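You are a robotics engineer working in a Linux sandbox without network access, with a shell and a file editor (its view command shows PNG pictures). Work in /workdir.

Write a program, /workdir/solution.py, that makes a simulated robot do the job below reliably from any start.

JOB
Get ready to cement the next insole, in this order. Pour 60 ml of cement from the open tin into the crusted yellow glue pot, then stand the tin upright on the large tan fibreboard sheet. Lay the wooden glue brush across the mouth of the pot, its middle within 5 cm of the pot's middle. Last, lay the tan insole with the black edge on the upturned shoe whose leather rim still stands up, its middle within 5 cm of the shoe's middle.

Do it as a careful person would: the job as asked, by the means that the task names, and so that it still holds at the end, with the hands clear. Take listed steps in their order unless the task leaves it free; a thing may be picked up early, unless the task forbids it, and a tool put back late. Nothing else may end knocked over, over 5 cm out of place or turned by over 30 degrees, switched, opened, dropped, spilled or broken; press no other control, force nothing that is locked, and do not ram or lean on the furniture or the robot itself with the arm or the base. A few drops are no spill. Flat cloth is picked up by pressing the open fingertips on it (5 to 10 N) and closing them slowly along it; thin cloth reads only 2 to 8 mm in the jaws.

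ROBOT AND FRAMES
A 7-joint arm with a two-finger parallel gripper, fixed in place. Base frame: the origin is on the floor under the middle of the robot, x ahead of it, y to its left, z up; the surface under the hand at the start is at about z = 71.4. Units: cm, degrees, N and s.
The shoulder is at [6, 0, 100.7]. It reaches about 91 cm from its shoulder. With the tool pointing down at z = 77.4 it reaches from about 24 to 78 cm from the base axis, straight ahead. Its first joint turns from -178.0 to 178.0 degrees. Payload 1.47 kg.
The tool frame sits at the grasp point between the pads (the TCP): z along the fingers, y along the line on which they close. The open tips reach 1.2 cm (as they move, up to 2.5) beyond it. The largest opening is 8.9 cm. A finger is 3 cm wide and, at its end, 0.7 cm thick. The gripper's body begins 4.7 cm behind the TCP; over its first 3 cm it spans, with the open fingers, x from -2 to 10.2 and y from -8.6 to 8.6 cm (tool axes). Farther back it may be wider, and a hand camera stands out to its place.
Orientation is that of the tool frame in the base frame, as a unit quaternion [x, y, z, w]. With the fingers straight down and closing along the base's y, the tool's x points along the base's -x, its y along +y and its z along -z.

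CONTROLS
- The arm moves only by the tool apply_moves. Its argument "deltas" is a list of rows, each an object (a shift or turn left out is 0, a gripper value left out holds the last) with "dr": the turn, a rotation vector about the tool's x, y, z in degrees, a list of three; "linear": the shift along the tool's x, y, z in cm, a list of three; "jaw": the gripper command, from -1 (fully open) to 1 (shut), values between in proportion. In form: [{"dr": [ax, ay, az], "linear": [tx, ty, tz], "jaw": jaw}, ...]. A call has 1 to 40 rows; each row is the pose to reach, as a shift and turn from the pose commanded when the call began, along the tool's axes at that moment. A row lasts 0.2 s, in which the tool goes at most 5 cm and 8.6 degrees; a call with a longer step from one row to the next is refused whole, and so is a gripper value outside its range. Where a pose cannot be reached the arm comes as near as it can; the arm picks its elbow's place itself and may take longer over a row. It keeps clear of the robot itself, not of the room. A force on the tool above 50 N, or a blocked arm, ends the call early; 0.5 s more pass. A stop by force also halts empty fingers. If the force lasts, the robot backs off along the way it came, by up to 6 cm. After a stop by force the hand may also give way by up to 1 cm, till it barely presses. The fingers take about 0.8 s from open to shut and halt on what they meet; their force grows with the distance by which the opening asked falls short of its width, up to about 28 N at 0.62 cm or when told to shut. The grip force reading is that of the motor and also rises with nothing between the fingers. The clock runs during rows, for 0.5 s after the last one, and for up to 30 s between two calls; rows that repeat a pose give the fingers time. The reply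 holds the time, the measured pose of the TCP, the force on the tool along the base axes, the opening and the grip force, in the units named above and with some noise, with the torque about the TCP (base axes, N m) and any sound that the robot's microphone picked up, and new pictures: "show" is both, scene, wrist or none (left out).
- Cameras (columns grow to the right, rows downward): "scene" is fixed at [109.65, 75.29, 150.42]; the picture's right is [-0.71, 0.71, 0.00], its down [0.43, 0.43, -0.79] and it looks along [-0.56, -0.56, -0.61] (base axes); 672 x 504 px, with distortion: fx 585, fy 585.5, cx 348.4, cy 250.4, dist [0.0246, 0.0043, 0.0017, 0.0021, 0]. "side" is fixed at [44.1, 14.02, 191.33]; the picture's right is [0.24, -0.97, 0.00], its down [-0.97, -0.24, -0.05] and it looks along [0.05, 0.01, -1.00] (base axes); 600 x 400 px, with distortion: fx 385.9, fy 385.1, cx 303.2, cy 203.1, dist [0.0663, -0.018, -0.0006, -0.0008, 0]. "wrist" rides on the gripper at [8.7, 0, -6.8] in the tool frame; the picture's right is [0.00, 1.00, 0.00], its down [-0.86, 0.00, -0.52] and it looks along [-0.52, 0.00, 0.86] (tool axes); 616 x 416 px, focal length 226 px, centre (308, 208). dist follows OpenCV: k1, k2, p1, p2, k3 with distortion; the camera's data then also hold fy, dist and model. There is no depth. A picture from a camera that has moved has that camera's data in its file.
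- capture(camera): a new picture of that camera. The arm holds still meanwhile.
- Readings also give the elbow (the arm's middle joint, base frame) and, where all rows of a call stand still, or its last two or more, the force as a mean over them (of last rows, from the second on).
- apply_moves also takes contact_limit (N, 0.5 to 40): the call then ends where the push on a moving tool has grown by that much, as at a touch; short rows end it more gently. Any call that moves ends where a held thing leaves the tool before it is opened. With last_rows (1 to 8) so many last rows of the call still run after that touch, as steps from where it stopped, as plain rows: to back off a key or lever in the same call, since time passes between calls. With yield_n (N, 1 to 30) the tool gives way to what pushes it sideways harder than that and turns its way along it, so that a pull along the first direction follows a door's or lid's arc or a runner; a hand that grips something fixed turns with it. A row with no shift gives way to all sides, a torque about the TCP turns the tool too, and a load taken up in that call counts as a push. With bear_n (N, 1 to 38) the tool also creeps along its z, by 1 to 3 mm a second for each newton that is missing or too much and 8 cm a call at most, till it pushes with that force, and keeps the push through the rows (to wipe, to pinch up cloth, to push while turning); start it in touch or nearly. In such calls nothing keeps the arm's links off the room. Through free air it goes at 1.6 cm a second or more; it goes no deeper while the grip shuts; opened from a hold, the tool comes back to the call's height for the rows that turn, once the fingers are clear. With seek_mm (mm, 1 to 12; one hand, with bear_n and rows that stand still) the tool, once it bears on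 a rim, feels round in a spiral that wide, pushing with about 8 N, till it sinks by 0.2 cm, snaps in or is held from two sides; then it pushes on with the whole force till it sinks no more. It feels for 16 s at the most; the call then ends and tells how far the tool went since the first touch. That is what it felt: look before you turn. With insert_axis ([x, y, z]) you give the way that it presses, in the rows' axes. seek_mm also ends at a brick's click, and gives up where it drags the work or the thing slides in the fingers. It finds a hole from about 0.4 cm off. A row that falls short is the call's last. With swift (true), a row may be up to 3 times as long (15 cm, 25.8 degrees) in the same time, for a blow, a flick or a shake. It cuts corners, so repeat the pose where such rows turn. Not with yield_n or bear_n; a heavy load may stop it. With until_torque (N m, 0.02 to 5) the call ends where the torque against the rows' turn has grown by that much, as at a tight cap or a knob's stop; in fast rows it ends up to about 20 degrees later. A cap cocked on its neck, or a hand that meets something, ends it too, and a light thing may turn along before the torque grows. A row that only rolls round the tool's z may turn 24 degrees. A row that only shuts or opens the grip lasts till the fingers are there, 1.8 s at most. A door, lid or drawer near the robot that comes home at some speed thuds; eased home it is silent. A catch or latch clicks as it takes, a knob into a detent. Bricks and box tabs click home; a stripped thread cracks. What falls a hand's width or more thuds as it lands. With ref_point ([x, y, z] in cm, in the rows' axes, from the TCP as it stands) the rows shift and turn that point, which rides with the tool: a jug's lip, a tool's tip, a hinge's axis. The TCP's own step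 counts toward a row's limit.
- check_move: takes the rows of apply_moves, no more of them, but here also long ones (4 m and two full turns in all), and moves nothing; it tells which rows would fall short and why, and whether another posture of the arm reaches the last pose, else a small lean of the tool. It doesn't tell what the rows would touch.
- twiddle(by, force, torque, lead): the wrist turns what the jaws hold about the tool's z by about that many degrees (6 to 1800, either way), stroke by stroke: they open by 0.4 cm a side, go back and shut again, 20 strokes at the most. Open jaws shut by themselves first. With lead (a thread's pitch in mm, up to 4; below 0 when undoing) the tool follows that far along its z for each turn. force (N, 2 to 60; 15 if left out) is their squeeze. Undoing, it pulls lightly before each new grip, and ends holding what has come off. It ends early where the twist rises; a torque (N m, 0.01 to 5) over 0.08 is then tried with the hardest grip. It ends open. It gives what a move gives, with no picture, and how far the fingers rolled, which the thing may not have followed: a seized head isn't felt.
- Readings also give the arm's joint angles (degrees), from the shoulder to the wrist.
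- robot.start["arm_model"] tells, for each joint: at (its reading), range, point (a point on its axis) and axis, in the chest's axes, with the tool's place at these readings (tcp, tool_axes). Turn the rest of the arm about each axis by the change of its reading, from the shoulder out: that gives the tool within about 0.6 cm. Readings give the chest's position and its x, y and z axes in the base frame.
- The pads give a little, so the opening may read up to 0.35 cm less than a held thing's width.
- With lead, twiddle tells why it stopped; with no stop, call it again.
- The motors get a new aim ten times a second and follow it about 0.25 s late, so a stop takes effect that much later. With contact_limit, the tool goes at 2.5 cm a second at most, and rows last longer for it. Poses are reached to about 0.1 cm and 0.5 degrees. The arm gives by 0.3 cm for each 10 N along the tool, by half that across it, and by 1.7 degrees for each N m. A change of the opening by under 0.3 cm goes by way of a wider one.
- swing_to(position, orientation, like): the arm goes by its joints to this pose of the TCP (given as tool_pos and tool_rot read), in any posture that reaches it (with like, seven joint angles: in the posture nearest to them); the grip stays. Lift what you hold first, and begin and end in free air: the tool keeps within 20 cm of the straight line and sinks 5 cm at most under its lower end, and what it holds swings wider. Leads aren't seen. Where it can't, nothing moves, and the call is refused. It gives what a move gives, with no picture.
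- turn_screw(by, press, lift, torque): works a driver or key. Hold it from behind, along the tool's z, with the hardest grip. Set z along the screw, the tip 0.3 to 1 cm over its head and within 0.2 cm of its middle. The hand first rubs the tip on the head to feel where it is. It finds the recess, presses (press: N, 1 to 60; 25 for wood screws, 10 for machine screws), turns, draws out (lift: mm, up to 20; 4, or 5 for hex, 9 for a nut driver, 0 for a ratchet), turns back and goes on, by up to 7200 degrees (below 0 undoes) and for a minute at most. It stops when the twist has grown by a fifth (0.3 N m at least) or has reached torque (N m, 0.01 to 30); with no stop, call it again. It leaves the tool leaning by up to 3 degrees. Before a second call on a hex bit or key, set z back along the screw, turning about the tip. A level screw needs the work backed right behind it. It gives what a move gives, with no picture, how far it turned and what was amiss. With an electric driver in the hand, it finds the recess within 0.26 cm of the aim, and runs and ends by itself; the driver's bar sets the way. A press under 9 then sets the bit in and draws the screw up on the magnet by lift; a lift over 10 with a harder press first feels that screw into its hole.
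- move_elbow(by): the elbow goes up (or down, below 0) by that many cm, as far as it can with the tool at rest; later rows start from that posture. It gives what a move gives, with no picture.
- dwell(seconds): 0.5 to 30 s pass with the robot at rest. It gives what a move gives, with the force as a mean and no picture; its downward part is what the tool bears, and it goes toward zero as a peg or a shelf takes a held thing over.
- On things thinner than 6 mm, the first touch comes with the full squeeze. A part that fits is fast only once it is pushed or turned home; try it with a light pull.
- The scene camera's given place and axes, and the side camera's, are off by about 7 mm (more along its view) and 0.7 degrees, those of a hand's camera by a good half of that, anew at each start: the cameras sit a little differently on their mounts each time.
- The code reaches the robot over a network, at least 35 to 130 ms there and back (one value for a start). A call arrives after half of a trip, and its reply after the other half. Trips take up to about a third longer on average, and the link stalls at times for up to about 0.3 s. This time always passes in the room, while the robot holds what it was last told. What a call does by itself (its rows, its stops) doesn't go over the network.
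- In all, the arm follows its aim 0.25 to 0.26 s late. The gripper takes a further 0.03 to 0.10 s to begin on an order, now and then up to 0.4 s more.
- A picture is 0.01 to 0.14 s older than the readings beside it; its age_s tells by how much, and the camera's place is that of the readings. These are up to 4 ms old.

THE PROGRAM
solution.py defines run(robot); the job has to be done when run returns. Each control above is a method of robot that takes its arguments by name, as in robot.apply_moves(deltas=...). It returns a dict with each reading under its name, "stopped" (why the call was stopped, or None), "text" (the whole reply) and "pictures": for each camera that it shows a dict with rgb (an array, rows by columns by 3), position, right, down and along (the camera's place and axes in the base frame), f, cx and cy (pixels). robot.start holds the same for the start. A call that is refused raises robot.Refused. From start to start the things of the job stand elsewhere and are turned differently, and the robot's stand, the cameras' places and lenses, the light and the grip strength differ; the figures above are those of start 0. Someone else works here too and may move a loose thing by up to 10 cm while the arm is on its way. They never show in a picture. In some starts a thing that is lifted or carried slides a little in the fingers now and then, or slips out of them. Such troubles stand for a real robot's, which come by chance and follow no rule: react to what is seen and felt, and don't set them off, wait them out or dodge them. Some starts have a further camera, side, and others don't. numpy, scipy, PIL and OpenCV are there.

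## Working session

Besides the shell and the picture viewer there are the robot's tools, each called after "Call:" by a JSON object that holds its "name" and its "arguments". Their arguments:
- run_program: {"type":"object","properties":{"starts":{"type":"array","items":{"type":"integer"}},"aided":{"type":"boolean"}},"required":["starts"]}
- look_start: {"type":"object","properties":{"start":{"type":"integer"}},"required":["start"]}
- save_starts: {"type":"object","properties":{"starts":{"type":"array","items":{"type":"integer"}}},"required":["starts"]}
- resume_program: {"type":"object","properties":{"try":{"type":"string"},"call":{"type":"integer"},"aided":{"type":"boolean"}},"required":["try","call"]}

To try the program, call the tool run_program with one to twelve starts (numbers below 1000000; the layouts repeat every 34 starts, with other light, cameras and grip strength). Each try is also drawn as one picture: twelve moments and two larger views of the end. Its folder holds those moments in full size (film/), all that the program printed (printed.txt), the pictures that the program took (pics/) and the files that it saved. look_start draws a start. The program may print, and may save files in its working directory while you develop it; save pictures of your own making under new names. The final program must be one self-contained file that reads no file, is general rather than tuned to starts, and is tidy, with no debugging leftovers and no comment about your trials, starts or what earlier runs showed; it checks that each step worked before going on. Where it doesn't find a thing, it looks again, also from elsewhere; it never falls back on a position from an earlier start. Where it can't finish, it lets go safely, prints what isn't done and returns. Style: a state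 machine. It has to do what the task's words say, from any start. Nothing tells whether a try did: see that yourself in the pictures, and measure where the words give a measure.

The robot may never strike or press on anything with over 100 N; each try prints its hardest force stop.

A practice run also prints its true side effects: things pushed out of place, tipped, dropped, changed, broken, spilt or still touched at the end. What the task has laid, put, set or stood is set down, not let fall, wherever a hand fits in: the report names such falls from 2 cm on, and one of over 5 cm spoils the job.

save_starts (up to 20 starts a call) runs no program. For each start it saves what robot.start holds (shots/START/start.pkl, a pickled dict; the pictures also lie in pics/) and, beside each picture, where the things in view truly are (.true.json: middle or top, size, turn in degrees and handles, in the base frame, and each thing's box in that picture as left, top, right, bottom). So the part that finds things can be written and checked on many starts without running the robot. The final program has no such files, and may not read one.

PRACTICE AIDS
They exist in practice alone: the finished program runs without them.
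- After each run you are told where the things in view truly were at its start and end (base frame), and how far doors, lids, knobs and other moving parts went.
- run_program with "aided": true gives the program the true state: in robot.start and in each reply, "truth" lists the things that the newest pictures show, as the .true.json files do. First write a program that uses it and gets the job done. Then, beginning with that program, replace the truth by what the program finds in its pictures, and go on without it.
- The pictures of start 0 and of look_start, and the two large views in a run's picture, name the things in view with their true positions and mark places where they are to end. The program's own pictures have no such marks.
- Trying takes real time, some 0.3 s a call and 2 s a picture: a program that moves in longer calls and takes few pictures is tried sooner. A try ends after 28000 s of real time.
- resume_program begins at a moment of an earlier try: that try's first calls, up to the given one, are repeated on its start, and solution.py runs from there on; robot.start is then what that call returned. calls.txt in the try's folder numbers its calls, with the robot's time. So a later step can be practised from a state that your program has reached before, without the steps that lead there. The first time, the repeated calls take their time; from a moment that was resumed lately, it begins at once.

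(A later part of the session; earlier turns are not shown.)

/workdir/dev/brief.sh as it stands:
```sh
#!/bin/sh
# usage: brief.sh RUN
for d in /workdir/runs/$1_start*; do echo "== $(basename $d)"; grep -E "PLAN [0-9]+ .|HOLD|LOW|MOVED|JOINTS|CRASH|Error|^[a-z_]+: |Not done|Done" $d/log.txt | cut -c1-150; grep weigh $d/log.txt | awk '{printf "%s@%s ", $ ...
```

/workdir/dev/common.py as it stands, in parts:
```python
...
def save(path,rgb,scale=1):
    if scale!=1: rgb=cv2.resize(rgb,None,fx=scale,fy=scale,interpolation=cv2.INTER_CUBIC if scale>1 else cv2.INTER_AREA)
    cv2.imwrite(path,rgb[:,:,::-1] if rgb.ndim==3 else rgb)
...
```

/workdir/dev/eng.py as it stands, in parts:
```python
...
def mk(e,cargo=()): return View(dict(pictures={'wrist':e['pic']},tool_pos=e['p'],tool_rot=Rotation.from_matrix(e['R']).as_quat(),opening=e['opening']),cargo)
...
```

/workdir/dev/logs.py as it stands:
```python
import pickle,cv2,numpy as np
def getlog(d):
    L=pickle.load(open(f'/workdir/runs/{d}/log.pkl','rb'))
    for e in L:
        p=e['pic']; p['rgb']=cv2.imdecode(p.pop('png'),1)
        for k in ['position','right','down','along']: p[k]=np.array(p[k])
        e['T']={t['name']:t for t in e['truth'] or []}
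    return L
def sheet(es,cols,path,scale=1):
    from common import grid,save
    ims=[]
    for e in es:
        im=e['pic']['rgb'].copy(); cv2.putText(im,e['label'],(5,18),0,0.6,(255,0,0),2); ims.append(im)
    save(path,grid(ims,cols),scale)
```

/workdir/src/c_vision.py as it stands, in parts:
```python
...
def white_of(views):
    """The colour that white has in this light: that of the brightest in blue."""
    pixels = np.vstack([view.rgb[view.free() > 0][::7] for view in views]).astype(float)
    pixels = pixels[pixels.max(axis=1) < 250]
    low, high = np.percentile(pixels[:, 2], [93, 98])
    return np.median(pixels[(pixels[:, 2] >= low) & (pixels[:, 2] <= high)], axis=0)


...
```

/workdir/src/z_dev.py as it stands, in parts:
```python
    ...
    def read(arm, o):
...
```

Call:
{"name": "run_program", "arguments": {"starts": [204,205,216,213,217,237,123,116], "aided": true}}

```text
start 204: the program ran to its end; ended at 206 s after 55 calls; force stops 0; side effects: cement tin is still touched; picture: runs/020_start204/film.png
truly, at the start (base frame, cm): cement tin middle [45.3, -17.8, 77.5], turned 23.0 degrees; yellow glue pot middle [47.4, 38.3, 75.3], turned -120.0 degrees; tan fibreboard sheet middle [49.5, 55.6, 72.1], turned -90.0 degrees; glue brush middle [40.9, 4.4, 72.4], turned -90.0 degrees; leather-backed tan insole middle [56.6, 10.0, 75.3], turned -75.0 degrees; cemented black shoe middle [80.0, -7.0, 78.4], turned 90.0 degrees; fibreboard chip middle [48.1, -6.6, 72.1], turned -90.0 degrees; left stove knob middle [15.7, -33.9, 81.5], turned to 0.0 degrees (shut 0.0, open 150.0); lasting pincers middle [59.7, -11.9, 72.7], turned 82.0 degrees; fibreboard sliver middle [51.7, -0.1, 72.1], turned -90.0 degrees; lasting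 pincers handle middle [61.1, -10.6, 72.6], turned to 3.9 degrees (shut 0.0, open 32.0)
truly, at the end (base frame, cm): cement tin middle [35.5, 40.8, 88.7], turned 102.0 degrees; yellow glue pot middle [47.4, 38.3, 75.3], turned -120.0 degrees; tan fibreboard sheet middle [49.5, 55.6, 72.1], turned -90.0 degrees; glue brush middle [40.9, 4.4, 72.4], turned -90.0 degrees; leather-backed tan insole middle [56.6, 10.0, 75.3], turned -75.0 degrees; cemented black shoe middle [80.0, -7.0, 78.4], turned 90.0 degrees; clear plastic bag middle [53.8, 32.3, 73.2]; blue lighter middle [46.8, 26.5, 72.5], turned -70.0 degrees; lighter button middle [47.4, 23.1, 72.6], slid to -0.0 (shut 0.0, open 0.4); taupe leather offcut middle [63.0, 37.6, 72.2], turned -90.0 degrees; black leather quarter middle [65.6, 50.5, 72.1], turned -90.0 degrees; pink foam offcut middle [66.6, 37.7, 72.1], turned -90.0 degrees; white card pattern middle [30.0, 53.9, 59.1], turned -90.0 degrees; small tack box middle [37.6, 58.1, 60.2], turned -128.0 degrees; cream foam sock liner middle [62.0, 61.8, 72.2], turned -43.0 degrees; black shoe upper middle [67.7, 52.0, 75.6], turned -52.0 degrees
truly, parts that move: left stove knob turns from 0 (shut) to 150 (open) degrees: 0 at the start, 0 to 0 on the way, 0 at the end; lasting pincers handle turns from 0 (shut) to 32 (open) degrees: 3.9 at the start, 3.9 to 3.9 on the way, 3.9 at the end; lighter button slides from 0 (shut) to 4 (open) mm: -0 at the start, -0 to -0 on the way, -0 at the end; cemented shoe right side margin turns from 0 (shut) to 72 (open) degrees: 72 at the start, 72 to 72 on the way, 72 at the end; cemented shoe right toe margin turns from 0 (shut) to 72 (open) degrees: 72 at the start, 72 to 72 on the way, 72 at the end; tack pulling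 nippers handle turns from 0 (shut) to 32 (open) degrees: 4 at the start, 4 to 4 on the way, 4 at the end; cemented shoe right quarter margin turns from 0 (shut) to 72 (open) degrees: 72 at the start, 72 to 72 on the way, 72 at the end; cemented shoe right heel corner margin turns from 0 (shut) to 72 (open) degrees: 72 at the start, 72 to 72 on the way, 72 at the end

start 205: the program ran to its end; ended at 201 s after 62 calls; force stops 0; side effects: none; picture: runs/020_start205/film.png
truly, at the start (base frame, cm): cement tin middle [45.4, -13.8, 77.5], turned -158.0 degrees; yellow glue pot middle [47.5, 43.3, 75.3], turned -120.0 degrees; tan fibreboard sheet middle [49.5, 60.6, 72.1], turned -90.0 degrees; glue brush middle [40.9, 9.4, 72.4], turned -90.0 degrees; leather-backed tan insole middle [56.6, 15.0, 75.3], turned -75.0 degrees; cemented black shoe middle [80.0, -2.0, 78.4], turned 90.0 degrees; fibreboard chip middle [48.1, -1.6, 72.1], turned -90.0 degrees; fibreboard sliver middle [51.7, 4.9, 72.1], turned -90.0 degrees; short fibreboard strip middle [56.7, 4.3, 72.1], turned -90.0 degrees; lasting pincers middle [59.7, -6.9, 72.7], turned 82.0 degrees; curved fibreboard strip middle [45.3, 15.4, 72.2], turned -90.0 degrees; lasting pincers handle middle [61.1, -5.7, 72.6], turned to 3.9 degrees (shut 0.0, open 32.0); packet of tacks middle [53.8, 12.0, 72.3], turned -62.0 degrees; plain tan insole middle [57.9, 15.6, 74.3], turned -102.0 degrees; left stove knob middle [15.7, -28.9, 81.5], turned to 0.0 degrees (shut 0.0, open 150.0); cemented shoe right side margin middle [76.1, 3.1, 83.8], turned to 72.0 degrees (shut 0.0, open 72.0)
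truly, at the end (base frame, cm): cement tin middle [45.4, -13.8, 77.5], turned -158.0 degrees; yellow glue pot middle [47.5, 43.3, 75.3], turned -120.0 degrees; tan fibreboard sheet middle [49.5, 60.6, 72.1], turned -90.0 degrees; glue brush middle [46.1, 44.5, 79.0], turned -49.0 degrees; leather-backed tan insole middle [79.8, -2.0, 84.2], turned 91.0 degrees; cemented black shoe middle [80.0, -2.0, 78.4], turned 90.0 degrees; cemented shoe right side margin middle [76.1, 3.1, 83.8], turned to 70.4 degrees (shut 0.0, open 72.0); cemented shoe right waist margin middle [77.6, -3.9, 83.6], turned to 69.7 degrees (shut 0.0, open 72.0); cemented shoe right quarter margin middle [77.2, -10.4, 83.6], turned to 71.7 degrees (shut 0.0, open 72.0); cemented shoe right toe margin middle [76.7, 9.0, 83.9], turned to 72.0 degrees (shut 0.0, open 72.0); cemented shoe left waist margin middle [83.3, -3.9, 83.6], turned to 72.0 degrees (shut 0.0, open 72.0); cemented shoe right heel corner margin middle [77.6, -14.5, 83.6], turned to 72.0 degrees (shut 0.0, open 72.0); cemented shoe left side margin middle [84.2, 3.1, 83.8], turned to 71.9 degrees (shut 0.0, open 72.0); cemented shoe left quarter margin middle [83.1, -10.4, 83.6], turned to 72.9 degrees (shut 0.0, open 72.0); cemented shoe toe tip margin middle [79.7, 11.9, 83.9], turned to 72.0 degrees (shut 0.0, open 72.0); cemented shoe left toe margin middle [82.8, 9.0, 83.9], turned to 71.8 degrees (shut 0.0, open 72.0)
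truly, parts that move: lasting pincers handle turns from 0 (shut) to 32 (open) degrees: 3.9 at the start, 3.8 to 3.9 on the way, 3.8 at the end; left stove knob turns from 0 (shut) to 150 (open) degrees: 0 at the start, 0 to 0 on the way, 0 at the end; cemented shoe right side margin turns from 0 (shut) to 72 (open) degrees: 72 at the start, 70.4 to 72 on the way, 70.4 at the end; lighter button slides from 0 (shut) to 4 (open) mm: -0 at the start, -0 to -0 on the way, -0 at the end; cemented shoe right toe margin turns from 0 (shut) to 72 (open) degrees: 72 at the start, 72 to 72 on the way, 72 at the end; cemented shoe right quarter margin turns from 0 (shut) to 72 (open) degrees: 72 at the start, 71.7 to 72 on the way, 71.7 at the end; cemented shoe right heel corner margin turns from 0 (shut) to 72 (open) degrees: 72 at the start, 72 to 72 on the way, 72 at the end; cemented shoe right waist margin turns from 0 (shut) to 72 (open) degrees: 72 at the start, 69.7 to 72 on the way, 69.7 at the end

start 216: the program ran to its end; ended at 220 s after 70 calls; force stops 0; side effects: none; picture: runs/020_start216/film.png
truly, at the start (base frame, cm): cement tin middle [30.9, -45.9, 77.6], turned -91.0 degrees; yellow glue pot middle [71.2, -10.0, 75.3], turned -165.0 degrees; tan fibreboard sheet middle [85.0, 0.8, 72.1], turned -135.0 degrees; glue brush middle [42.6, -29.3, 72.4], turned -135.0 degrees; leather-backed tan insole middle [57.7, -36.4, 75.3], turned -120.0 degrees; cemented black shoe middle [62.2, -65.0, 78.4], turned 45.0 degrees; red wire end middle [63.4, -12.3, 72.1], turned -135.0 degrees; blue lighter middle [62.5, -17.9, 72.5], turned -115.0 degrees; lighter button middle [60.5, -20.7, 72.6], slid to -0.0 (shut 0.0, open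 0.4)
truly, at the end (base frame, cm): cement tin middle [30.9, -45.9, 77.6], turned -91.0 degrees; yellow glue pot middle [71.2, -10.0, 75.3], turned -165.0 degrees; tan fibreboard sheet middle [85.0, 0.8, 72.1], turned -135.0 degrees; glue brush middle [71.5, -8.4, 79.0], turned -94.0 degrees; leather-backed tan insole middle [63.2, -65.4, 84.4], turned 44.0 degrees; cemented black shoe middle [62.2, -65.0, 78.4], turned 45.0 degrees; cemented shoe right side margin middle [63.1, -58.7, 83.8], turned to 72.0 degrees (shut 0.0, open 72.0); cemented shoe right waist margin middle [59.2, -64.7, 83.6], turned to 68.8 degrees (shut 0.0, open 72.0); cemented shoe right toe margin middle [67.7, -54.9, 83.9], turned to 72.0 degrees (shut 0.0, open 72.0); cemented shoe right quarter margin middle [54.3, -69.0, 83.6], turned to 72.0 degrees (shut 0.0, open 72.0); cemented shoe left waist margin middle [63.2, -68.7, 83.6], turned to 72.0 degrees (shut 0.0, open 72.0); cemented shoe left side margin middle [68.8, -64.4, 83.8], turned to 72.8 degrees (shut 0.0, open 72.0); cemented shoe right heel corner margin middle [51.7, -72.2, 83.6], turned to 72.0 degrees (shut 0.0, open 72.0); cemented shoe toe tip margin middle [71.9, -55.0, 83.9], turned to 72.0 degrees (shut 0.0, open 72.0); cemented shoe left toe margin middle [72.0, -59.2, 83.9], turned to 71.6 degrees (shut 0.0, open 72.0); cemented shoe left quarter margin middle [58.4, -73.1, 83.6], turned to 72.0 degrees (shut 0.0, open 72.0)
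truly, parts that move: lighter button slides from 0 (shut) to 4 (open) mm: -0 at the start, -0 to -0 on the way, -0 at the end; left stove knob turns from 0 (shut) to 150 (open) degrees: 0 at the start, 0 to 0 on the way, 0 at the end; cemented shoe right toe margin turns from 0 (shut) to 72 (open) degrees: 72 at the start, 72 to 72 on the way, 72 at the end; cemented shoe toe tip margin turns from 0 (shut) to 72 (open) degrees: 72 at the start, 72 to 72 on the way, 72 at the end; cemented shoe right side margin turns from 0 (shut) to 72 (open) degrees: 72 at the start, 72 to 72 on the way, 72 at the end; lasting pincers handle turns from 0 (shut) to 32 (open) degrees: 3.8 at the start, 3.8 to 3.8 on the way, 3.8 at the end; cemented shoe right waist margin turns from 0 (shut) to 72 (open) degrees: 72 at the start, 68.8 to 72 on the way, 68.8 at the end; cemented shoe right quarter margin turns from 0 (shut) to 72 (open) degrees: 72 at the start, 72 to 72 on the way, 72 at the end

start 213: the program ran to its end; ended at 221 s after 51 calls; force stops 0; side effects: cement tin is still touched; picture: runs/020_start213/film.png
truly, at the start (base frame, cm): cement tin middle [54.3, 9.1, 77.5], turned 10.0 degrees; yellow glue pot middle [13.5, 53.5, 75.3], turned -75.0 degrees; tan fibreboard sheet middle [2.7, 67.3, 72.1], turned -45.0 degrees; glue brush middle [32.9, 24.9, 72.4], turned -45.0 degrees; leather-backed tan insole middle [40.0, 40.1, 75.3], turned -30.0 degrees; cemented black shoe middle [68.5, 44.6, 78.4], turned 135.0 degrees; cemented shoe right toe margin middle [58.4, 50.0, 83.9], turned to 72.0 degrees (shut 0.0, open 72.0); plain tan insole middle [40.5, 41.4, 74.3], turned -57.0 degrees; black 28 cm right-foot rubber sole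 middle [39.1, 46.5, 74.6], turned 9.0 degrees; cemented shoe right side margin middle [62.2, 45.4, 83.8], turned to 72.0 degrees (shut 0.0, open 72.0); packet of tacks middle [40.1, 36.0, 72.3], turned -17.0 degrees; cemented shoe toe tip margin middle [58.5, 54.3, 83.9], turned to 72.0 degrees (shut 0.0, open 72.0); wide fibreboard strip middle [37.8, 40.3, 72.1], turned -45.0 degrees; curved fibreboard strip middle [31.7, 32.3, 72.2], turned -45.0 degrees; black 28 cm right-foot rubber sole middle [38.2, 48.9, 73.0], turned 11.0 degrees; fibreboard sliver middle [43.7, 29.4, 72.1], turned -45.0 degrees
truly, at the end (base frame, cm): cement tin middle [2.7, 48.0, 88.6], turned 95.0 degrees; yellow glue pot middle [13.5, 53.5, 75.3], turned -75.0 degrees; tan fibreboard sheet middle [2.7, 67.3, 72.1], turned -45.0 degrees; glue brush middle [32.9, 24.9, 72.4], turned -45.0 degrees; leather-backed tan insole middle [40.0, 40.1, 75.3], turned -30.0 degrees; cemented black shoe middle [68.5, 44.6, 78.4], turned 135.0 degrees; clear plastic bag middle [22.3, 53.8, 73.2]; blue lighter middle [21.4, 44.8, 72.5], turned -25.0 degrees; lighter button middle [24.2, 42.8, 72.6], slid to -0.0 (shut 0.0, open 0.4); taupe leather offcut middle [25.0, 64.1, 72.2], turned -45.0 degrees; black leather quarter middle [17.7, 75.1, 72.1], turned -45.0 degrees; pink foam offcut middle [27.5, 66.7, 72.1], turned -45.0 degrees; cream foam sock liner middle [7.2, 80.5, 72.2], turned 2.0 degrees; small tack box middle [-7.5, 60.7, 60.2], turned -83.0 degrees; white card pattern middle [-9.8, 52.2, 59.1], turned -45.0 degrees; black shoe upper middle [18.2, 77.6, 75.6], turned -7.0 degrees
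truly, parts that move: cemented shoe right toe margin turns from 0 (shut) to 72 (open) degrees: 72 at the start, 72 to 72 on the way, 72 at the end; cemented shoe right side margin turns from 0 (shut) to 72 (open) degrees: 72 at the start, 72 to 72 on the way, 72 at the end; cemented shoe toe tip margin turns from 0 (shut) to 72 (open) degrees: 72 at the start, 72 to 72 on the way, 72 at the end; lighter button slides from 0 (shut) to 4 (open) mm: -0 at the start, -0 to -0 on the way, -0 at the end; lasting pincers handle turns from 0 (shut) to 32 (open) degrees: 3.9 at the start, 3.9 to 3.9 on the way, 3.9 at the end; left stove knob turns from 0 (shut) to 150 (open) degrees: 0 at the start, 0 to 0 on the way, 0 at the end; tack pulling nippers handle turns from 0 (shut) to 32 (open) degrees: 4 at the start, 4 to 4 on the way, 4 at the end; cemented shoe right waist margin turns from 0 (shut) to 72 (open) degrees: 72 at the start, 72 to 72 on the way, 72 at the end

start 217: the program ran to its end; ended at 286 s after 84 calls; force stops 0; side effects: cement tin is still touched; picture: runs/020_start217/film.png
truly, at the start (base frame, cm): cement tin middle [56.6, 10.7, 77.5], turned -149.0 degrees; yellow glue pot middle [13.5, 53.5, 75.3], turned -75.0 degrees; tan fibreboard sheet middle [2.7, 67.3, 72.1], turned -45.0 degrees; glue brush middle [32.9, 24.9, 72.4], turned -45.0 degrees; leather-backed tan insole middle [40.0, 40.1, 75.3], turned -30.0 degrees; cemented black shoe middle [68.5, 44.6, 78.4], turned 135.0 degrees; red wire end middle [15.8, 45.7, 72.1], turned -45.0 degrees; blue lighter middle [21.4, 44.8, 72.5], turned -25.0 degrees
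truly, at the end (base frame, cm): cement tin middle [2.8, 48.1, 88.4], turned -72.0 degrees; yellow glue pot middle [13.5, 53.5, 75.3], turned -75.0 degrees; tan fibreboard sheet middle [2.7, 67.3, 72.1], turned -45.0 degrees; glue brush middle [32.9, 24.9, 72.4], turned -45.0 degrees; leather-backed tan insole middle [40.0, 40.1, 75.3], turned -30.0 degrees; cemented black shoe middle [68.5, 44.6, 78.4], turned 135.0 degrees; clear plastic bag middle [22.3, 53.8, 73.2]; blue lighter middle [21.4, 44.8, 72.5], turned -25.0 degrees; taupe leather offcut middle [25.0, 64.1, 72.2], turned -45.0 degrees; bent red copper wire middle [28.9, 42.4, 72.3], turned -44.0 degrees; black leather quarter middle [17.7, 75.1, 72.1], turned -45.0 degrees; pink foam offcut middle [27.5, 66.7, 72.1], turned -45.0 degrees; cream foam sock liner middle [7.2, 80.5, 72.2], turned 2.0 degrees; small tack box middle [-7.5, 60.7, 60.2], turned -83.0 degrees; white card pattern middle [-9.8, 52.2, 59.1], turned -45.0 degrees; black shoe upper middle [18.2, 77.6, 75.6], turned -7.0 degrees
truly, parts that move: lighter button slides from 0 (shut) to 4 (open) mm: -0 at the start, -0 to -0 on the way, -0 at the end; cemented shoe right side margin turns from 0 (shut) to 72 (open) degrees: 72 at the start, 72 to 72 on the way, 72 at the end; lasting pincers handle turns from 0 (shut) to 32 (open) degrees: 3.9 at the start, 3.9 to 3.9 on the way, 3.9 at the end; left stove knob turns from 0 (shut) to 150 (open) degrees: 0 at the start, 0 to 0 on the way, 0 at the end; tack pulling nippers handle turns from 0 (shut) to 32 (open) degrees: 4 at the start, 4 to 4 on the way, 4 at the end; cemented shoe right heel corner margin turns from 0 (shut) to 72 (open) degrees: 72 at the start, 72 to 72 on the way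, 72 at the end; cemented shoe heel back margin turns from 0 (shut) to 72 (open) degrees: 72 at the start, 72 to 72 on the way, 72 at the end; cemented shoe right quarter margin turns from 0 (shut) to 72 (open) degrees: 72 at the start, 72 to 72 on the way, 72 at the end

start 237: the program ran to its end; ended at 206 s after 71 calls; force stops 0; side effects: none; picture: runs/020_start237/film.png
truly, at the start (base frame, cm): cement tin middle [54.9, 9.1, 77.5], turned -101.0 degrees; yellow glue pot middle [13.5, 53.5, 75.3], turned -75.0 degrees; tan fibreboard sheet middle [2.7, 67.3, 72.1], turned -45.0 degrees; glue brush middle [32.9, 24.9, 72.4], turned -45.0 degrees; leather-backed tan insole middle [40.0, 40.1, 75.3], turned -30.0 degrees; cemented black shoe middle [68.5, 44.6, 78.4], turned 135.0 degrees; red wire end middle [15.8, 45.7, 72.1], turned -45.0 degrees; blue lighter middle [21.4, 44.8, 72.5], turned -25.0 degrees
truly, at the end (base frame, cm): cement tin middle [54.9, 9.1, 77.5], turned -101.0 degrees; yellow glue pot middle [13.5, 53.5, 75.3], turned -75.0 degrees; tan fibreboard sheet middle [2.7, 67.3, 72.1], turned -45.0 degrees; glue brush middle [12.5, 53.4, 79.0], turned -4.0 degrees; leather-backed tan insole middle [68.5, 45.3, 84.9], turned 134.0 degrees; cemented black shoe middle [68.5, 44.6, 78.4], turned 135.0 degrees; cemented shoe right side margin middle [62.2, 45.4, 83.8], turned to 72.0 degrees (shut 0.0, open 72.0); cemented shoe right waist margin middle [68.2, 41.6, 83.6], turned to 68.8 degrees (shut 0.0, open 72.0); cemented shoe right toe margin middle [58.4, 50.0, 83.9], turned to 72.0 degrees (shut 0.0, open 72.0); cemented shoe right quarter margin middle [72.5, 36.6, 83.6], turned to 72.0 degrees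 (shut 0.0, open 72.0); cemented shoe left waist margin middle [72.3, 45.6, 83.6], turned to 72.0 degrees (shut 0.0, open 72.0); cemented shoe left side margin middle [67.9, 51.1, 83.8], turned to 72.0 degrees (shut 0.0, open 72.0); cemented shoe toe tip margin middle [58.5, 54.2, 83.9], turned to 72.0 degrees (shut 0.0, open 72.0); cemented shoe left toe margin middle [62.8, 54.3, 83.9], turned to 71.9 degrees (shut 0.0, open 72.0); cemented shoe right heel corner margin middle [75.7, 34.0, 83.6], turned to 72.0 degrees (shut 0.0, open 72.0); cemented shoe left quarter margin middle [76.7, 40.8, 83.6], turned to 71.6 degrees (shut 0.0, open 72.0)
truly, parts that move: lighter button slides from 0 (shut) to 4 (open) mm: -0 at the start, -0 to -0 on the way, -0 at the end; lasting pincers handle turns from 0 (shut) to 32 (open) degrees: 3.9 at the start, 3.5 to 3.9 on the way, 3.5 at the end; cemented shoe right side margin turns from 0 (shut) to 72 (open) degrees: 72 at the start, 72 to 72 on the way, 72 at the end; cemented shoe right waist margin turns from 0 (shut) to 72 (open) degrees: 72 at the start, 68.8 to 72 on the way, 68.8 at the end; left stove knob turns from 0 (shut) to 150 (open) degrees: 0 at the start, 0 to 0 on the way, 0 at the end; tack pulling nippers handle turns from 0 (shut) to 32 (open) degrees: 4 at the start, 4 to 4 on the way, 4 at the end; cemented shoe right toe margin turns from 0 (shut) to 72 (open) degrees: 72 at the start, 72 to 72 on the way, 72 at the end; cemented shoe toe tip margin turns from 0 (shut) to 72 (open) degrees: 72 at the start, 72 to 72 on the way, 72 at the end

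start 123: the program ran to its end; ended at 366 s after 36 calls; force stops 0; side effects: cement tin is still touched; picture: runs/020_start123/film.png
truly, at the start (base frame, cm): cement tin middle [52.0, -8.9, 77.5], turned -20.0 degrees; yellow glue pot middle [52.5, 43.3, 75.3], turned -120.0 degrees; tan fibreboard sheet middle [54.5, 60.6, 72.1], turned -90.0 degrees; glue brush middle [45.9, 9.4, 72.4], turned -90.0 degrees; leather-backed tan insole middle [61.6, 15.0, 75.3], turned -75.0 degrees; cemented black shoe middle [85.0, -2.0, 78.4], turned 90.0 degrees; red wire end middle [48.5, 36.1, 72.1], turned -90.0 degrees; blue lighter middle [51.8, 31.5, 72.5], turned -70.0 degrees
truly, at the end (base frame, cm): cement tin middle [40.7, 46.0, 88.6], turned 47.0 degrees; yellow glue pot middle [52.5, 43.3, 75.3], turned -120.0 degrees; tan fibreboard sheet middle [54.5, 60.6, 72.1], turned -90.0 degrees; glue brush middle [45.9, 9.4, 72.4], turned -90.0 degrees; leather-backed tan insole middle [61.6, 15.0, 75.3], turned -75.0 degrees; cemented black shoe middle [85.0, -2.0, 78.4], turned 90.0 degrees; clear plastic bag middle [58.9, 37.2, 73.2]; blue lighter middle [51.8, 31.5, 72.5], turned -70.0 degrees; lighter button middle [52.4, 28.1, 72.6], slid to -0.0 (shut 0.0, open 0.4); taupe leather offcut middle [68.0, 42.6, 72.2], turned -90.0 degrees; bent red copper wire middle [55.4, 24.5, 72.3], turned -89.0 degrees; black leather quarter middle [70.7, 55.5, 72.1], turned -90.0 degrees; pink foam offcut middle [71.6, 42.7, 72.1], turned -90.0 degrees; white card pattern middle [35.0, 58.8, 59.1], turned -90.0 degrees; small tack box middle [42.7, 63.1, 60.2], turned -128.0 degrees; cream foam sock liner middle [67.1, 66.8, 72.2], turned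 -43.0 degrees
truly, parts that move: lighter button slides from 0 (shut) to 4 (open) mm: -0 at the start, -0 to -0 on the way, -0 at the end; lasting pincers handle turns from 0 (shut) to 32 (open) degrees: 3.9 at the start, 3.9 to 3.9 on the way, 3.9 at the end; left stove knob turns from 0 (shut) to 150 (open) degrees: 0 at the start, 0 to 0 on the way, 0 at the end; tack pulling nippers handle turns from 0 (shut) to 32 (open) degrees: 4 at the start, 4 to 4 on the way, 4 at the end; cemented shoe right quarter margin turns from 0 (shut) to 72 (open) degrees: 72 at the start, 72 to 72 on the way, 72 at the end; cemented shoe right heel corner margin turns from 0 (shut) to 72 (open) degrees: 72 at the start, 72 to 72 on the way, 72 at the end; cemented shoe right waist margin turns from 0 (shut) to 72 (open) degrees: 72 at the start, 72 to 72 on the way, 72 at the end; cemented shoe right side margin turns from 0 (shut) to 72 (open) degrees: 72 at the start, 72 to 72 on the way, 72 at the end

start 116: the program ran to its end; ended at 371 s after 39 calls; force stops 0; side effects: cement tin is still touched; picture: runs/020_start116/film.png
truly, at the start (base frame, cm): cement tin middle [44.1, -20.4, 77.6], turned 177.0 degrees; yellow glue pot middle [47.5, 48.3, 75.3], turned -120.0 degrees; tan fibreboard sheet middle [49.5, 65.6, 72.1], turned -90.0 degrees; glue brush middle [40.9, 14.4, 72.4], turned -90.0 degrees; leather-backed tan insole middle [56.6, 20.0, 75.3], turned -75.0 degrees; cemented black shoe middle [80.0, 3.0, 78.4], turned 90.0 degrees; plain tan insole middle [57.9, 20.6, 74.3], turned -102.0 degrees; curved fibreboard strip middle [45.3, 20.4, 72.2], turned -90.0 degrees; black 28 cm right-foot rubber sole middle [60.5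, 25.2, 74.6], turned -36.0 degrees; bent red copper wire middle [50.4, 29.5, 72.3], turned -89.0 degrees; packet of tacks middle [53.8, 17.0, 72.3], turned -62.0 degrees; lighter button middle [47.4, 33.1, 72.6], slid to -0.0 (shut 0.0, open 0.4); wide fibreboard strip middle [55.3, 21.7, 72.1], turned -90.0 degrees; fibreboard sliver middle [51.7, 9.9, 72.1], turned -90.0 degrees; black 28 cm right-foot rubber sole middle [61.6, 27.5, 73.0], turned -34.0 degrees; blue lighter middle [46.8, 36.5, 72.5], turned -70.0 degrees
truly, at the end (base frame, cm): cement tin middle [35.4, 49.7, 88.7], turned -97.0 degrees; yellow glue pot middle [47.5, 48.3, 75.3], turned -120.0 degrees; tan fibreboard sheet middle [49.5, 65.6, 72.1], turned -90.0 degrees; glue brush middle [40.9, 14.4, 72.4], turned -90.0 degrees; leather-backed tan insole middle [56.6, 20.0, 75.3], turned -75.0 degrees; cemented black shoe middle [80.0, 3.0, 78.4], turned 90.0 degrees; red wire end middle [43.5, 41.1, 72.1], turned -90.0 degrees; blue lighter middle [46.8, 36.5, 72.5], turned -70.0 degrees; clear plastic bag middle [53.9, 42.2, 73.2]; taupe leather offcut middle [63.0, 47.6, 72.2], turned -90.0 degrees; bent red copper wire middle [50.4, 29.5, 72.3], turned -89.0 degrees; black leather quarter middle [65.7, 60.5, 72.1], turned -90.0 degrees; pink foam offcut middle [66.6, 47.7, 72.1], turned -90.0 degrees; white card pattern middle [30.0, 63.8, 59.1], turned -90.0 degrees; small tack box middle [37.7, 68.1, 60.2], turned -128.0 degrees; black shoe upper middle [67.8, 62.0, 75.6], turned -52.0 degrees
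truly, parts that move: lighter button slides from 0 (shut) to 4 (open) mm: -0 at the start, -0 to -0 on the way, -0 at the end; cemented shoe right side margin turns from 0 (shut) to 72 (open) degrees: 72 at the start, 72 to 72 on the way, 72 at the end; cemented shoe right toe margin turns from 0 (shut) to 72 (open) degrees: 72 at the start, 72 to 72 on the way, 72 at the end; lasting pincers handle turns from 0 (shut) to 32 (open) degrees: 3.9 at the start, 3.9 to 3.9 on the way, 3.9 at the end; cemented shoe right waist margin turns from 0 (shut) to 72 (open) degrees: 72 at the start, 72 to 72 on the way, 72 at the end; cemented shoe right quarter margin turns from 0 (shut) to 72 (open) degrees: 72 at the start, 72 to 72 on the way, 72 at the end; cemented shoe right heel corner margin turns from 0 (shut) to 72 (open) degrees: 72 at the start, 72 to 72 on the way, 72 at the end; tack pulling nippers handle turns from 0 (shut) to 32 (open) degrees: 4 at the start, 4 to 4 on the way, 4 at the end
```

```bash
cd /workdir; dev/brief.sh 020
```

```text
== 020_start116
   HOLD 0.7 cement tin take_tin/take 0
CRASH Traceback (most recent call last):
KeyError: 'wrist'
0.0@79.0 20.6@79.0 
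== 020_start123
   HOLD 0.6 cement tin take_tin/take 2
CRASH Traceback (most recent call last):
KeyError: 'wrist'
0.0@79.0 24.0@79.0 
== 020_start204
PLAN 204 quick slip:TIN:3 shallow:1 shallow:4 until:take_brush
      search insole fit 0.54 err [0.1, -0.4, -0.3] yaw -1 LOW 7s
   HOLD 0.7 cement tin take_tin/take 0
   HOLD 5.3 cement tin take_tin/take 0
take_tin: it slipped out of the fingers
   HOLD 0.7 cement tin take_tin/take 2
regrip_tin: the tin had slid down in the fingers
   HOLD 0.7 cement tin take_tin/take 2
CRASH Traceback (most recent call last):
KeyError: 'wrist'

== 020_start205
PLAN 205 from:take_brush slip:BRUSH:3 slip:INSOLE:3
      search insole fit 0.53 err [-0.2, -0.4, 0.3] yaw 0 LOW 7s
   HOLD 2.3 glue brush take_brush/take 0
   HOLD 7.0 glue brush take_brush/take 0
take_brush: it slipped out of the fingers
   HOLD 2.4 glue brush take_brush/take 1
   HOLD 2.1 leather-backed tan insole take_insole/take 7
   HOLD 6.6 leather-backed tan insole take_insole/take 7
take_insole: it slipped out of the fingers
      search insole fit 0.54 err [-0.4, 0.1, 0.6] yaw -1 LOW 1s
   HOLD 2.1 leather-backed tan insole take_insole/take 6
Done; about 0 ml were poured.

== 020_start213
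PLAN 213 quick off:TIN:-6:7:0 off:POT:-5:-7:20 off:SHEET:6:-6:-20 off:BRUSH:6:-7:25 off:INSOLE:-7:-6:-20 off:SHOE:-5:8:15
      search insole fit 0.52 err [-0.3, -0.4, 0.4] yaw -1 LOW 6s
      search shoe fit 0.43 err [-0.3, -0.3, -0.0] yaw 180 LOW 5s
survey: the shoe is not to be seen
survey: the arm fell short of its aim
   HOLD 0.7 cement tin take_tin/take 1
 194   JOINTS pour [74, 44, -14, 130, -50, -83, -79]
 200   JOINTS pour [74, 44, -14, 130, -50, -83, -79]
CRASH Traceback (most recent call last):
KeyError: 'wrist'

== 020_start216
PLAN 216 from:take_brush slip:BRUSH:6 slip:INSOLE:6
   HOLD 2.4 glue brush take_brush/take 0
   HOLD 10.0 glue brush take_brush/take 0
take_brush: it slipped out of the fingers
   HOLD 2.3 glue brush take_brush/take 0
   HOLD 2.0 leather-backed tan insole take_insole/take 7
   HOLD 9.6 leather-backed tan insole take_insole/take 7
take_insole: it slipped out of the fingers
   HOLD 2.0 leather-backed tan insole take_insole/take 7
Done; about 0 ml were poured.

== 020_start217
PLAN 217 quick off:TIN:7:-6:0 off:POT:-3:8:-20 off:SHEET:-6:6:20 off:BRUSH:-3:9:-25 off:INSOLE:7:6:20 off:SHOE:4:-8:-15
   HOLD 8.2 cement tin take_tin/take 0
take_tin: it slipped out of the fingers
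   HOLD 0.9 cement tin take_tin/take 0
      search pot fit 0.51 err [-0.1, 0.5, -0.0] yaw -1 LOW 0s
regrip_tin: the tin had slid down in the fingers
   HOLD 8.8 cement tin take_tin/take 0
take_tin: it slipped out of the fingers
   HOLD 0.6 cement tin take_tin/take 2
 258   JOINTS pour [78, 46, -18, 128, -48, -83, -76]
 265   JOINTS pour [78, 46, -18, 128, -48, -83, -76]
CRASH Traceback (most recent call last):
KeyError: 'wrist'

== 020_start237
PLAN 237 from:take_brush slip:BRUSH:2 slip:INSOLE:2 slip:INSOLE:4
   HOLD 2.4 glue brush take_brush/take 0
   HOLD 5.9 glue brush take_brush/take 0
take_brush: it slipped out of the fingers
   HOLD 2.4 glue brush take_brush/take 0
   HOLD 1.9 leather-backed tan insole take_insole/take 6
   HOLD 5.6 leather-backed tan insole take_insole/take 7
take_insole: it slipped out of the fingers
   HOLD 1.8 leather-backed tan insole take_insole/take 7
   HOLD 7.3 leather-backed tan insole take_insole/take 7
take_insole: it slipped out of the fingers
   HOLD 2.0 leather-backed tan insole take_insole/take 7
Done; about 0 ml were poured.
```

```bash
cd /workdir && grep -v -E "^  File|^    [a-z]|\^\^" runs/020_start217/log.txt | cut -c1-120 | sed -n 10,75p; grep -E "search|survey:" runs/020_start213/log.txt | cut -c1-100; for s in 204 205 216 237 123 116; do grep -m7 search runs/020_start$s/log.txt | awk '{printf "%s %s  ", $2, $4} END {print ""}'; done
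```

```text
      search tin fit 0.51 err [0.1, -0.0, 0.1] yaw 0  2s
      search pot fit 0.71 err [-0.1, 0.2, 0.1] yaw 2  3s
      search sheet fit 0.83 err [0.1, -0.1, -0.0] yaw -1  3s
      search brush fit 0.79 err [-0.1, 0.1, -0.2] yaw 0  5s
      search insole fit 0.57 err [0.3, -0.2, -0.2] yaw -1  7s
      search shoe fit 0.53 err [0.3, -0.0, 0.0] yaw -1  5s
      search post fit 0.74  1s
  60 #8 take_tin/take/approach/travel [29, 31, -34, 79, 17, 75, -100] 8.87
      search tin fit 0.65 err [0.0, 0.1, 0.1] yaw 0  0s
  65 #9 take_tin/take/approach/find/travel [38, -23, -32, 129, -12, 72, -69] 8.87
  67 #10 take_tin/take/approach/find/travel [43, -22, -27, 129, -10, 71, -70] 8.87
  70 #11 take_tin/take/approach/find/travel [48, -20, -21, 129, -8, 70, -73] 8.87
      search tin fit 0.67 err [0.2, -0.0, -0.0] yaw 0  1s
  73 #12 take_tin/take/approach/travel [41, 16, -33, 98, 10, 69, -97] 8.87
      search tin fit 0.60 err [0.0, -0.1, 0.0] yaw 0  0s
  77 #13 take_tin/take [39, 22, -30, 107, 13, 55, -99] 2.59
      search tin fit 0.67 err [0.1, -0.0, 0.1] yaw 0  0s
   HOLD 8.2 cement tin take_tin/take 0
   STOP take_tin/take stopped in row 9: the held thing left the tool; the commanded pose is  [ 0.1 -0.4 -0.1]
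  86 #14 take_tin/take [39, 20, -31, 104, 12, 59, -98] 0.0
take_tin: it slipped out of the fingers
  88 #15 take_tin/take/approach/travel [37, 15, -30, 86, 8, 80, -95] 8.85
      search tin fit 0.53 err [0.1, -0.0, 0.0] yaw 0  0s
  92 #16 take_tin/take [36, 24, -29, 103, 14, 56, -100] 2.55
      search tin fit 0.67 err [0.1, -0.0, 0.1] yaw 0  0s
   HOLD 0.9 cement tin take_tin/take 0
 102 #17 take_tin/take [37, 20, -30, 97, 11, 66, -97] 0.8
      refine tin fit 0.56 err [-0.0, -0.2, -0.1] yaw 0
 110 #18 pour/approach/travel [74, 4, 14, 113, -1, 63, -87] 0.8
      search pot fit 0.51 err [-0.1, 0.5, -0.0] yaw -1 LOW 0s
 114 #19 pour/approach/find/travel [63, -15, 6, 125, 2, 70, -82] 0.8
 116 #20 pour/approach/find/travel [68, -14, 12, 124, 3, 70, -83] 0.8
 119 #21 pour/approach/find/travel [74, -14, 18, 124, 5, 70, -84] 0.8
      search pot fit 0.76 err [0.1, 0.1, -0.0] yaw 1  1s
 122 #22 pour/approach/travel [69, -11, 14, 130, 3, 61, -91] 0.8
      search pot fit 0.77 err [-0.0, 0.2, -0.0] yaw 3  0s
 125 #23 pour [74, 3, 21, 115, -2, 62, -88] 0.8
      refine tin fit 0.58 err [0.1, -0.0, -0.1] yaw 0
      depth 1.52
 139 #24 pour [88, 25, -26, 135, -59, -60, -62] 0.74
      refine pot fit 0.55 err [0.1, 0.3, -0.0] yaw 2
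      search pot fit 0.56 err [0.0, 0.8, 0.0] yaw -1  0s
      refine tin fit 0.45 err [-0.2, 0.4, -0.1] yaw 0
 142 #25 pour [84, 33, -26, 130, -59, -64, -63] 0.74
      refine tin fit 0.43 err [-0.4, 0.6, -0.3] yaw 0
      depth 0.68
      set_down lean 0 gap 50.7 hold [-0.4, -2.6, 1.8]
   STOP regrip_tin/put_back/set_down stopped in row 10: the force on the tool changed by as much as was ask [ 0.4 -0.5 -
regrip_tin: the tin had slid down in the fingers
 175 #26 take_tin/take/approach/travel [29, 18, -22, 95, 7, 68, -95] 8.83
      search tin fit 0.61 err [0.0, -0.1, 0.0] yaw 0  0s
 179 #27 take_tin/take [30, 24, -22, 103, 10, 55, -97] 2.58
      search tin fit 0.66 err [0.1, -0.1, 0.1] yaw 0  0s
   HOLD 8.8 cement tin take_tin/take 0
   STOP take_tin/take stopped in row 10: the held thing left the tool; the commanded pose is [-0.5  0.   0.4]
 192 #28 take_tin/take [29, 21, -21, 100, 8, 61, -95] 0.0
take_tin: it slipped out of the fingers
 195 #29 take_tin/take/approach/travel [28, 17, -20, 82, 6, 82, -94] 8.85
      search tin fit 0.53 err [-0.0, -0.0, 0.0] yaw 0  0s
 199 #30 take_tin/take/approach/find/travel [26, -15, -26, 124, -7, 70, -74] 8.85
 201 #31 take_tin/take/approach/find/travel [32, -14, -19, 124, -5, 70, -75] 8.85
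 204 #32 take_tin/take/approach/find/travel [37, -14, -14, 125, -4, 69, -77] 8.85
      search tin fit 0.67 err [0.1, -0.0, -0.1] yaw 0  1s
 207 #33 take_tin/take/approach/travel [26, 21, -19, 90, 7, 71, -95] 8.85
      search tin fit 0.59 err [0.0, -0.1, 0.0] yaw 0  0s
 211 #34 take_tin/take [27, 26, -20, 99, 11, 57, -97] 2.58
      search tin fit 0.46 err [0.0, -0.1, 0.1] yaw 0  2s
      search pot fit 0.71 err [-0.1, -0.0, 0.0] yaw 2  2s
      search sheet fit 0.82 err [0.1, -0.3, 0.0] yaw -0  3s
      search brush fit 0.75 err [-0.1, -0.0, -0.1] yaw -0  4s
      search insole fit 0.52 err [-0.3, -0.4, 0.4] yaw -1 LOW 6s
      search shoe fit 0.43 err [-0.3, -0.3, -0.0] yaw 180 LOW 5s
survey: the shoe is not to be seen
survey: the arm fell short of its aim
      search shoe fit 0.52 err [0.1, -0.1, 0.1] yaw -0  6s
      search post fit 0.69  2s
      search tin fit 0.63 err [0.1, -0.2, 0.1] yaw 0  0s
      search tin fit 0.62 err [0.2, -0.1, 0.0] yaw 0  1s
      search tin fit 0.58 err [0.1, -0.2, -0.0] yaw 0  0s
      search tin fit 0.66 err [0.1, -0.1, 0.1] yaw 0  0s
      search pot fit 0.69 err [-0.0, 0.2, -0.1] yaw 5  0s
      search pot fit 0.74 err [0.1, -0.0, -0.0] yaw 1  1s
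      search pot fit 0.76 err [0.1, -0.0, -0.1] yaw 3  0s
      search pot fit 0.58 err [0.1, 0.3, -0.1] yaw 2  0s
tin 0.43  pot 0.68  sheet 0.85  brush 0.72  insole 0.54  shoe 0.52  post 0.74  
tin 0.43  pot 0.74  sheet 0.82  brush 0.68  insole 0.53  shoe 0.52  post 0.70  
tin 0.51  pot 0.71  sheet 0.85  brush 0.74  insole 0.55  shoe 0.52  post 0.61  
tin 0.54  pot 0.72  sheet 0.86  brush 0.78  insole 0.61  shoe 0.51  post 0.68  
tin 0.48  pot 0.72  sheet 0.86  brush 0.76  insole 0.59  shoe 0.52  post 0.63  
tin 0.51  pot 0.70  sheet 0.87  brush 0.75  insole 0.60  shoe 0.53  post 0.62  
```

```bash
cd /workdir && cat > dev/t213.py <<'E'
exec(open('/workdir/dev/eng.py').read())
ims=[]
for d in ('020_start213','020_start205','020_start216'):
    W=[e for e in getlog(d) if e['label']=='survey'][:7]; S=[mk(e) for e in W]
    print(d,white_of(S))
    ims+= [S[3].rgb,S[4].rgb]
save('/workdir/out/p213.png',tile(ims,2),1)
E
python3 dev/t213.py
```

```text
Traceback (most recent call last):
  File "/workdir/dev/t213.py", line 5, in <module>
    print(d,white_of(S))
            ~~~~~~~~^^^
  File "c_vision", line 100, in white_of
ValueError: need at least one array to concatenate
```

View /workdir/out/p213.png

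```text
The path /workdir/out/p213.png does not exist. Please provide a valid path.
```

```bash
cd /workdir && sed -i "s/e\['label'\]=='survey'/e['label'].endswith('survey')/" dev/t213.py dev/eng.py && python3 dev/t213.py; grep -E "#[0-9]+ .*survey|survey:" runs/020_start213/log.txt
```

```text
020_start213 [184. 185. 187.]
020_start205 [190. 194. 201.]
020_start216 [204. 191. 185.]
   9 #1 survey/survey [96, -46, 13, 158, 23, 23, -16] 8.91
  12 #2 survey/survey [87, -43, -1, 149, -2, 44, -49] 8.91
  16 #3 survey/survey [69, -41, 11, 156, 19, 20, 6] 8.91
  18 #4 survey/survey [50, -42, 4, 161, 7, 12, -5] 8.91
  22 #5 survey/survey [27, -45, 12, 146, 13, 53, 44] 8.91
  26 #6 survey/survey [34, -44, -5, 155, -7, 29, -14] 8.91
  28 #7 survey/survey [12, -41, -6, 150, -7, 36, 6] 8.91
survey: the shoe is not to be seen
  63 #8 survey/survey [126, -45, -9, 154, -14, 32, 10] 8.91
survey: the arm fell short of its aim
  70 #9 survey/survey [90, -46, -7, 159, -12, 22, 9] 8.91
  72 #10 survey/survey [88, -46, -22, 148, -26, 48, -30] 8.91
  76 #11 survey/survey [62, -41, -10, 156, -16, 19, 32] 8.91
  79 #12 survey/survey [40, -42, -17, 159, -32, 14, 23] 8.91
  82 #13 survey/survey [29, -45, -9, 147, -10, 53, 64] 8.91
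  86 #14 survey/survey [33, -48, -27, 153, -40, 36, 9] 8.91
  89 #15 survey/survey [15, -47, -29, 149, -38, 43, 28] 8.91
```

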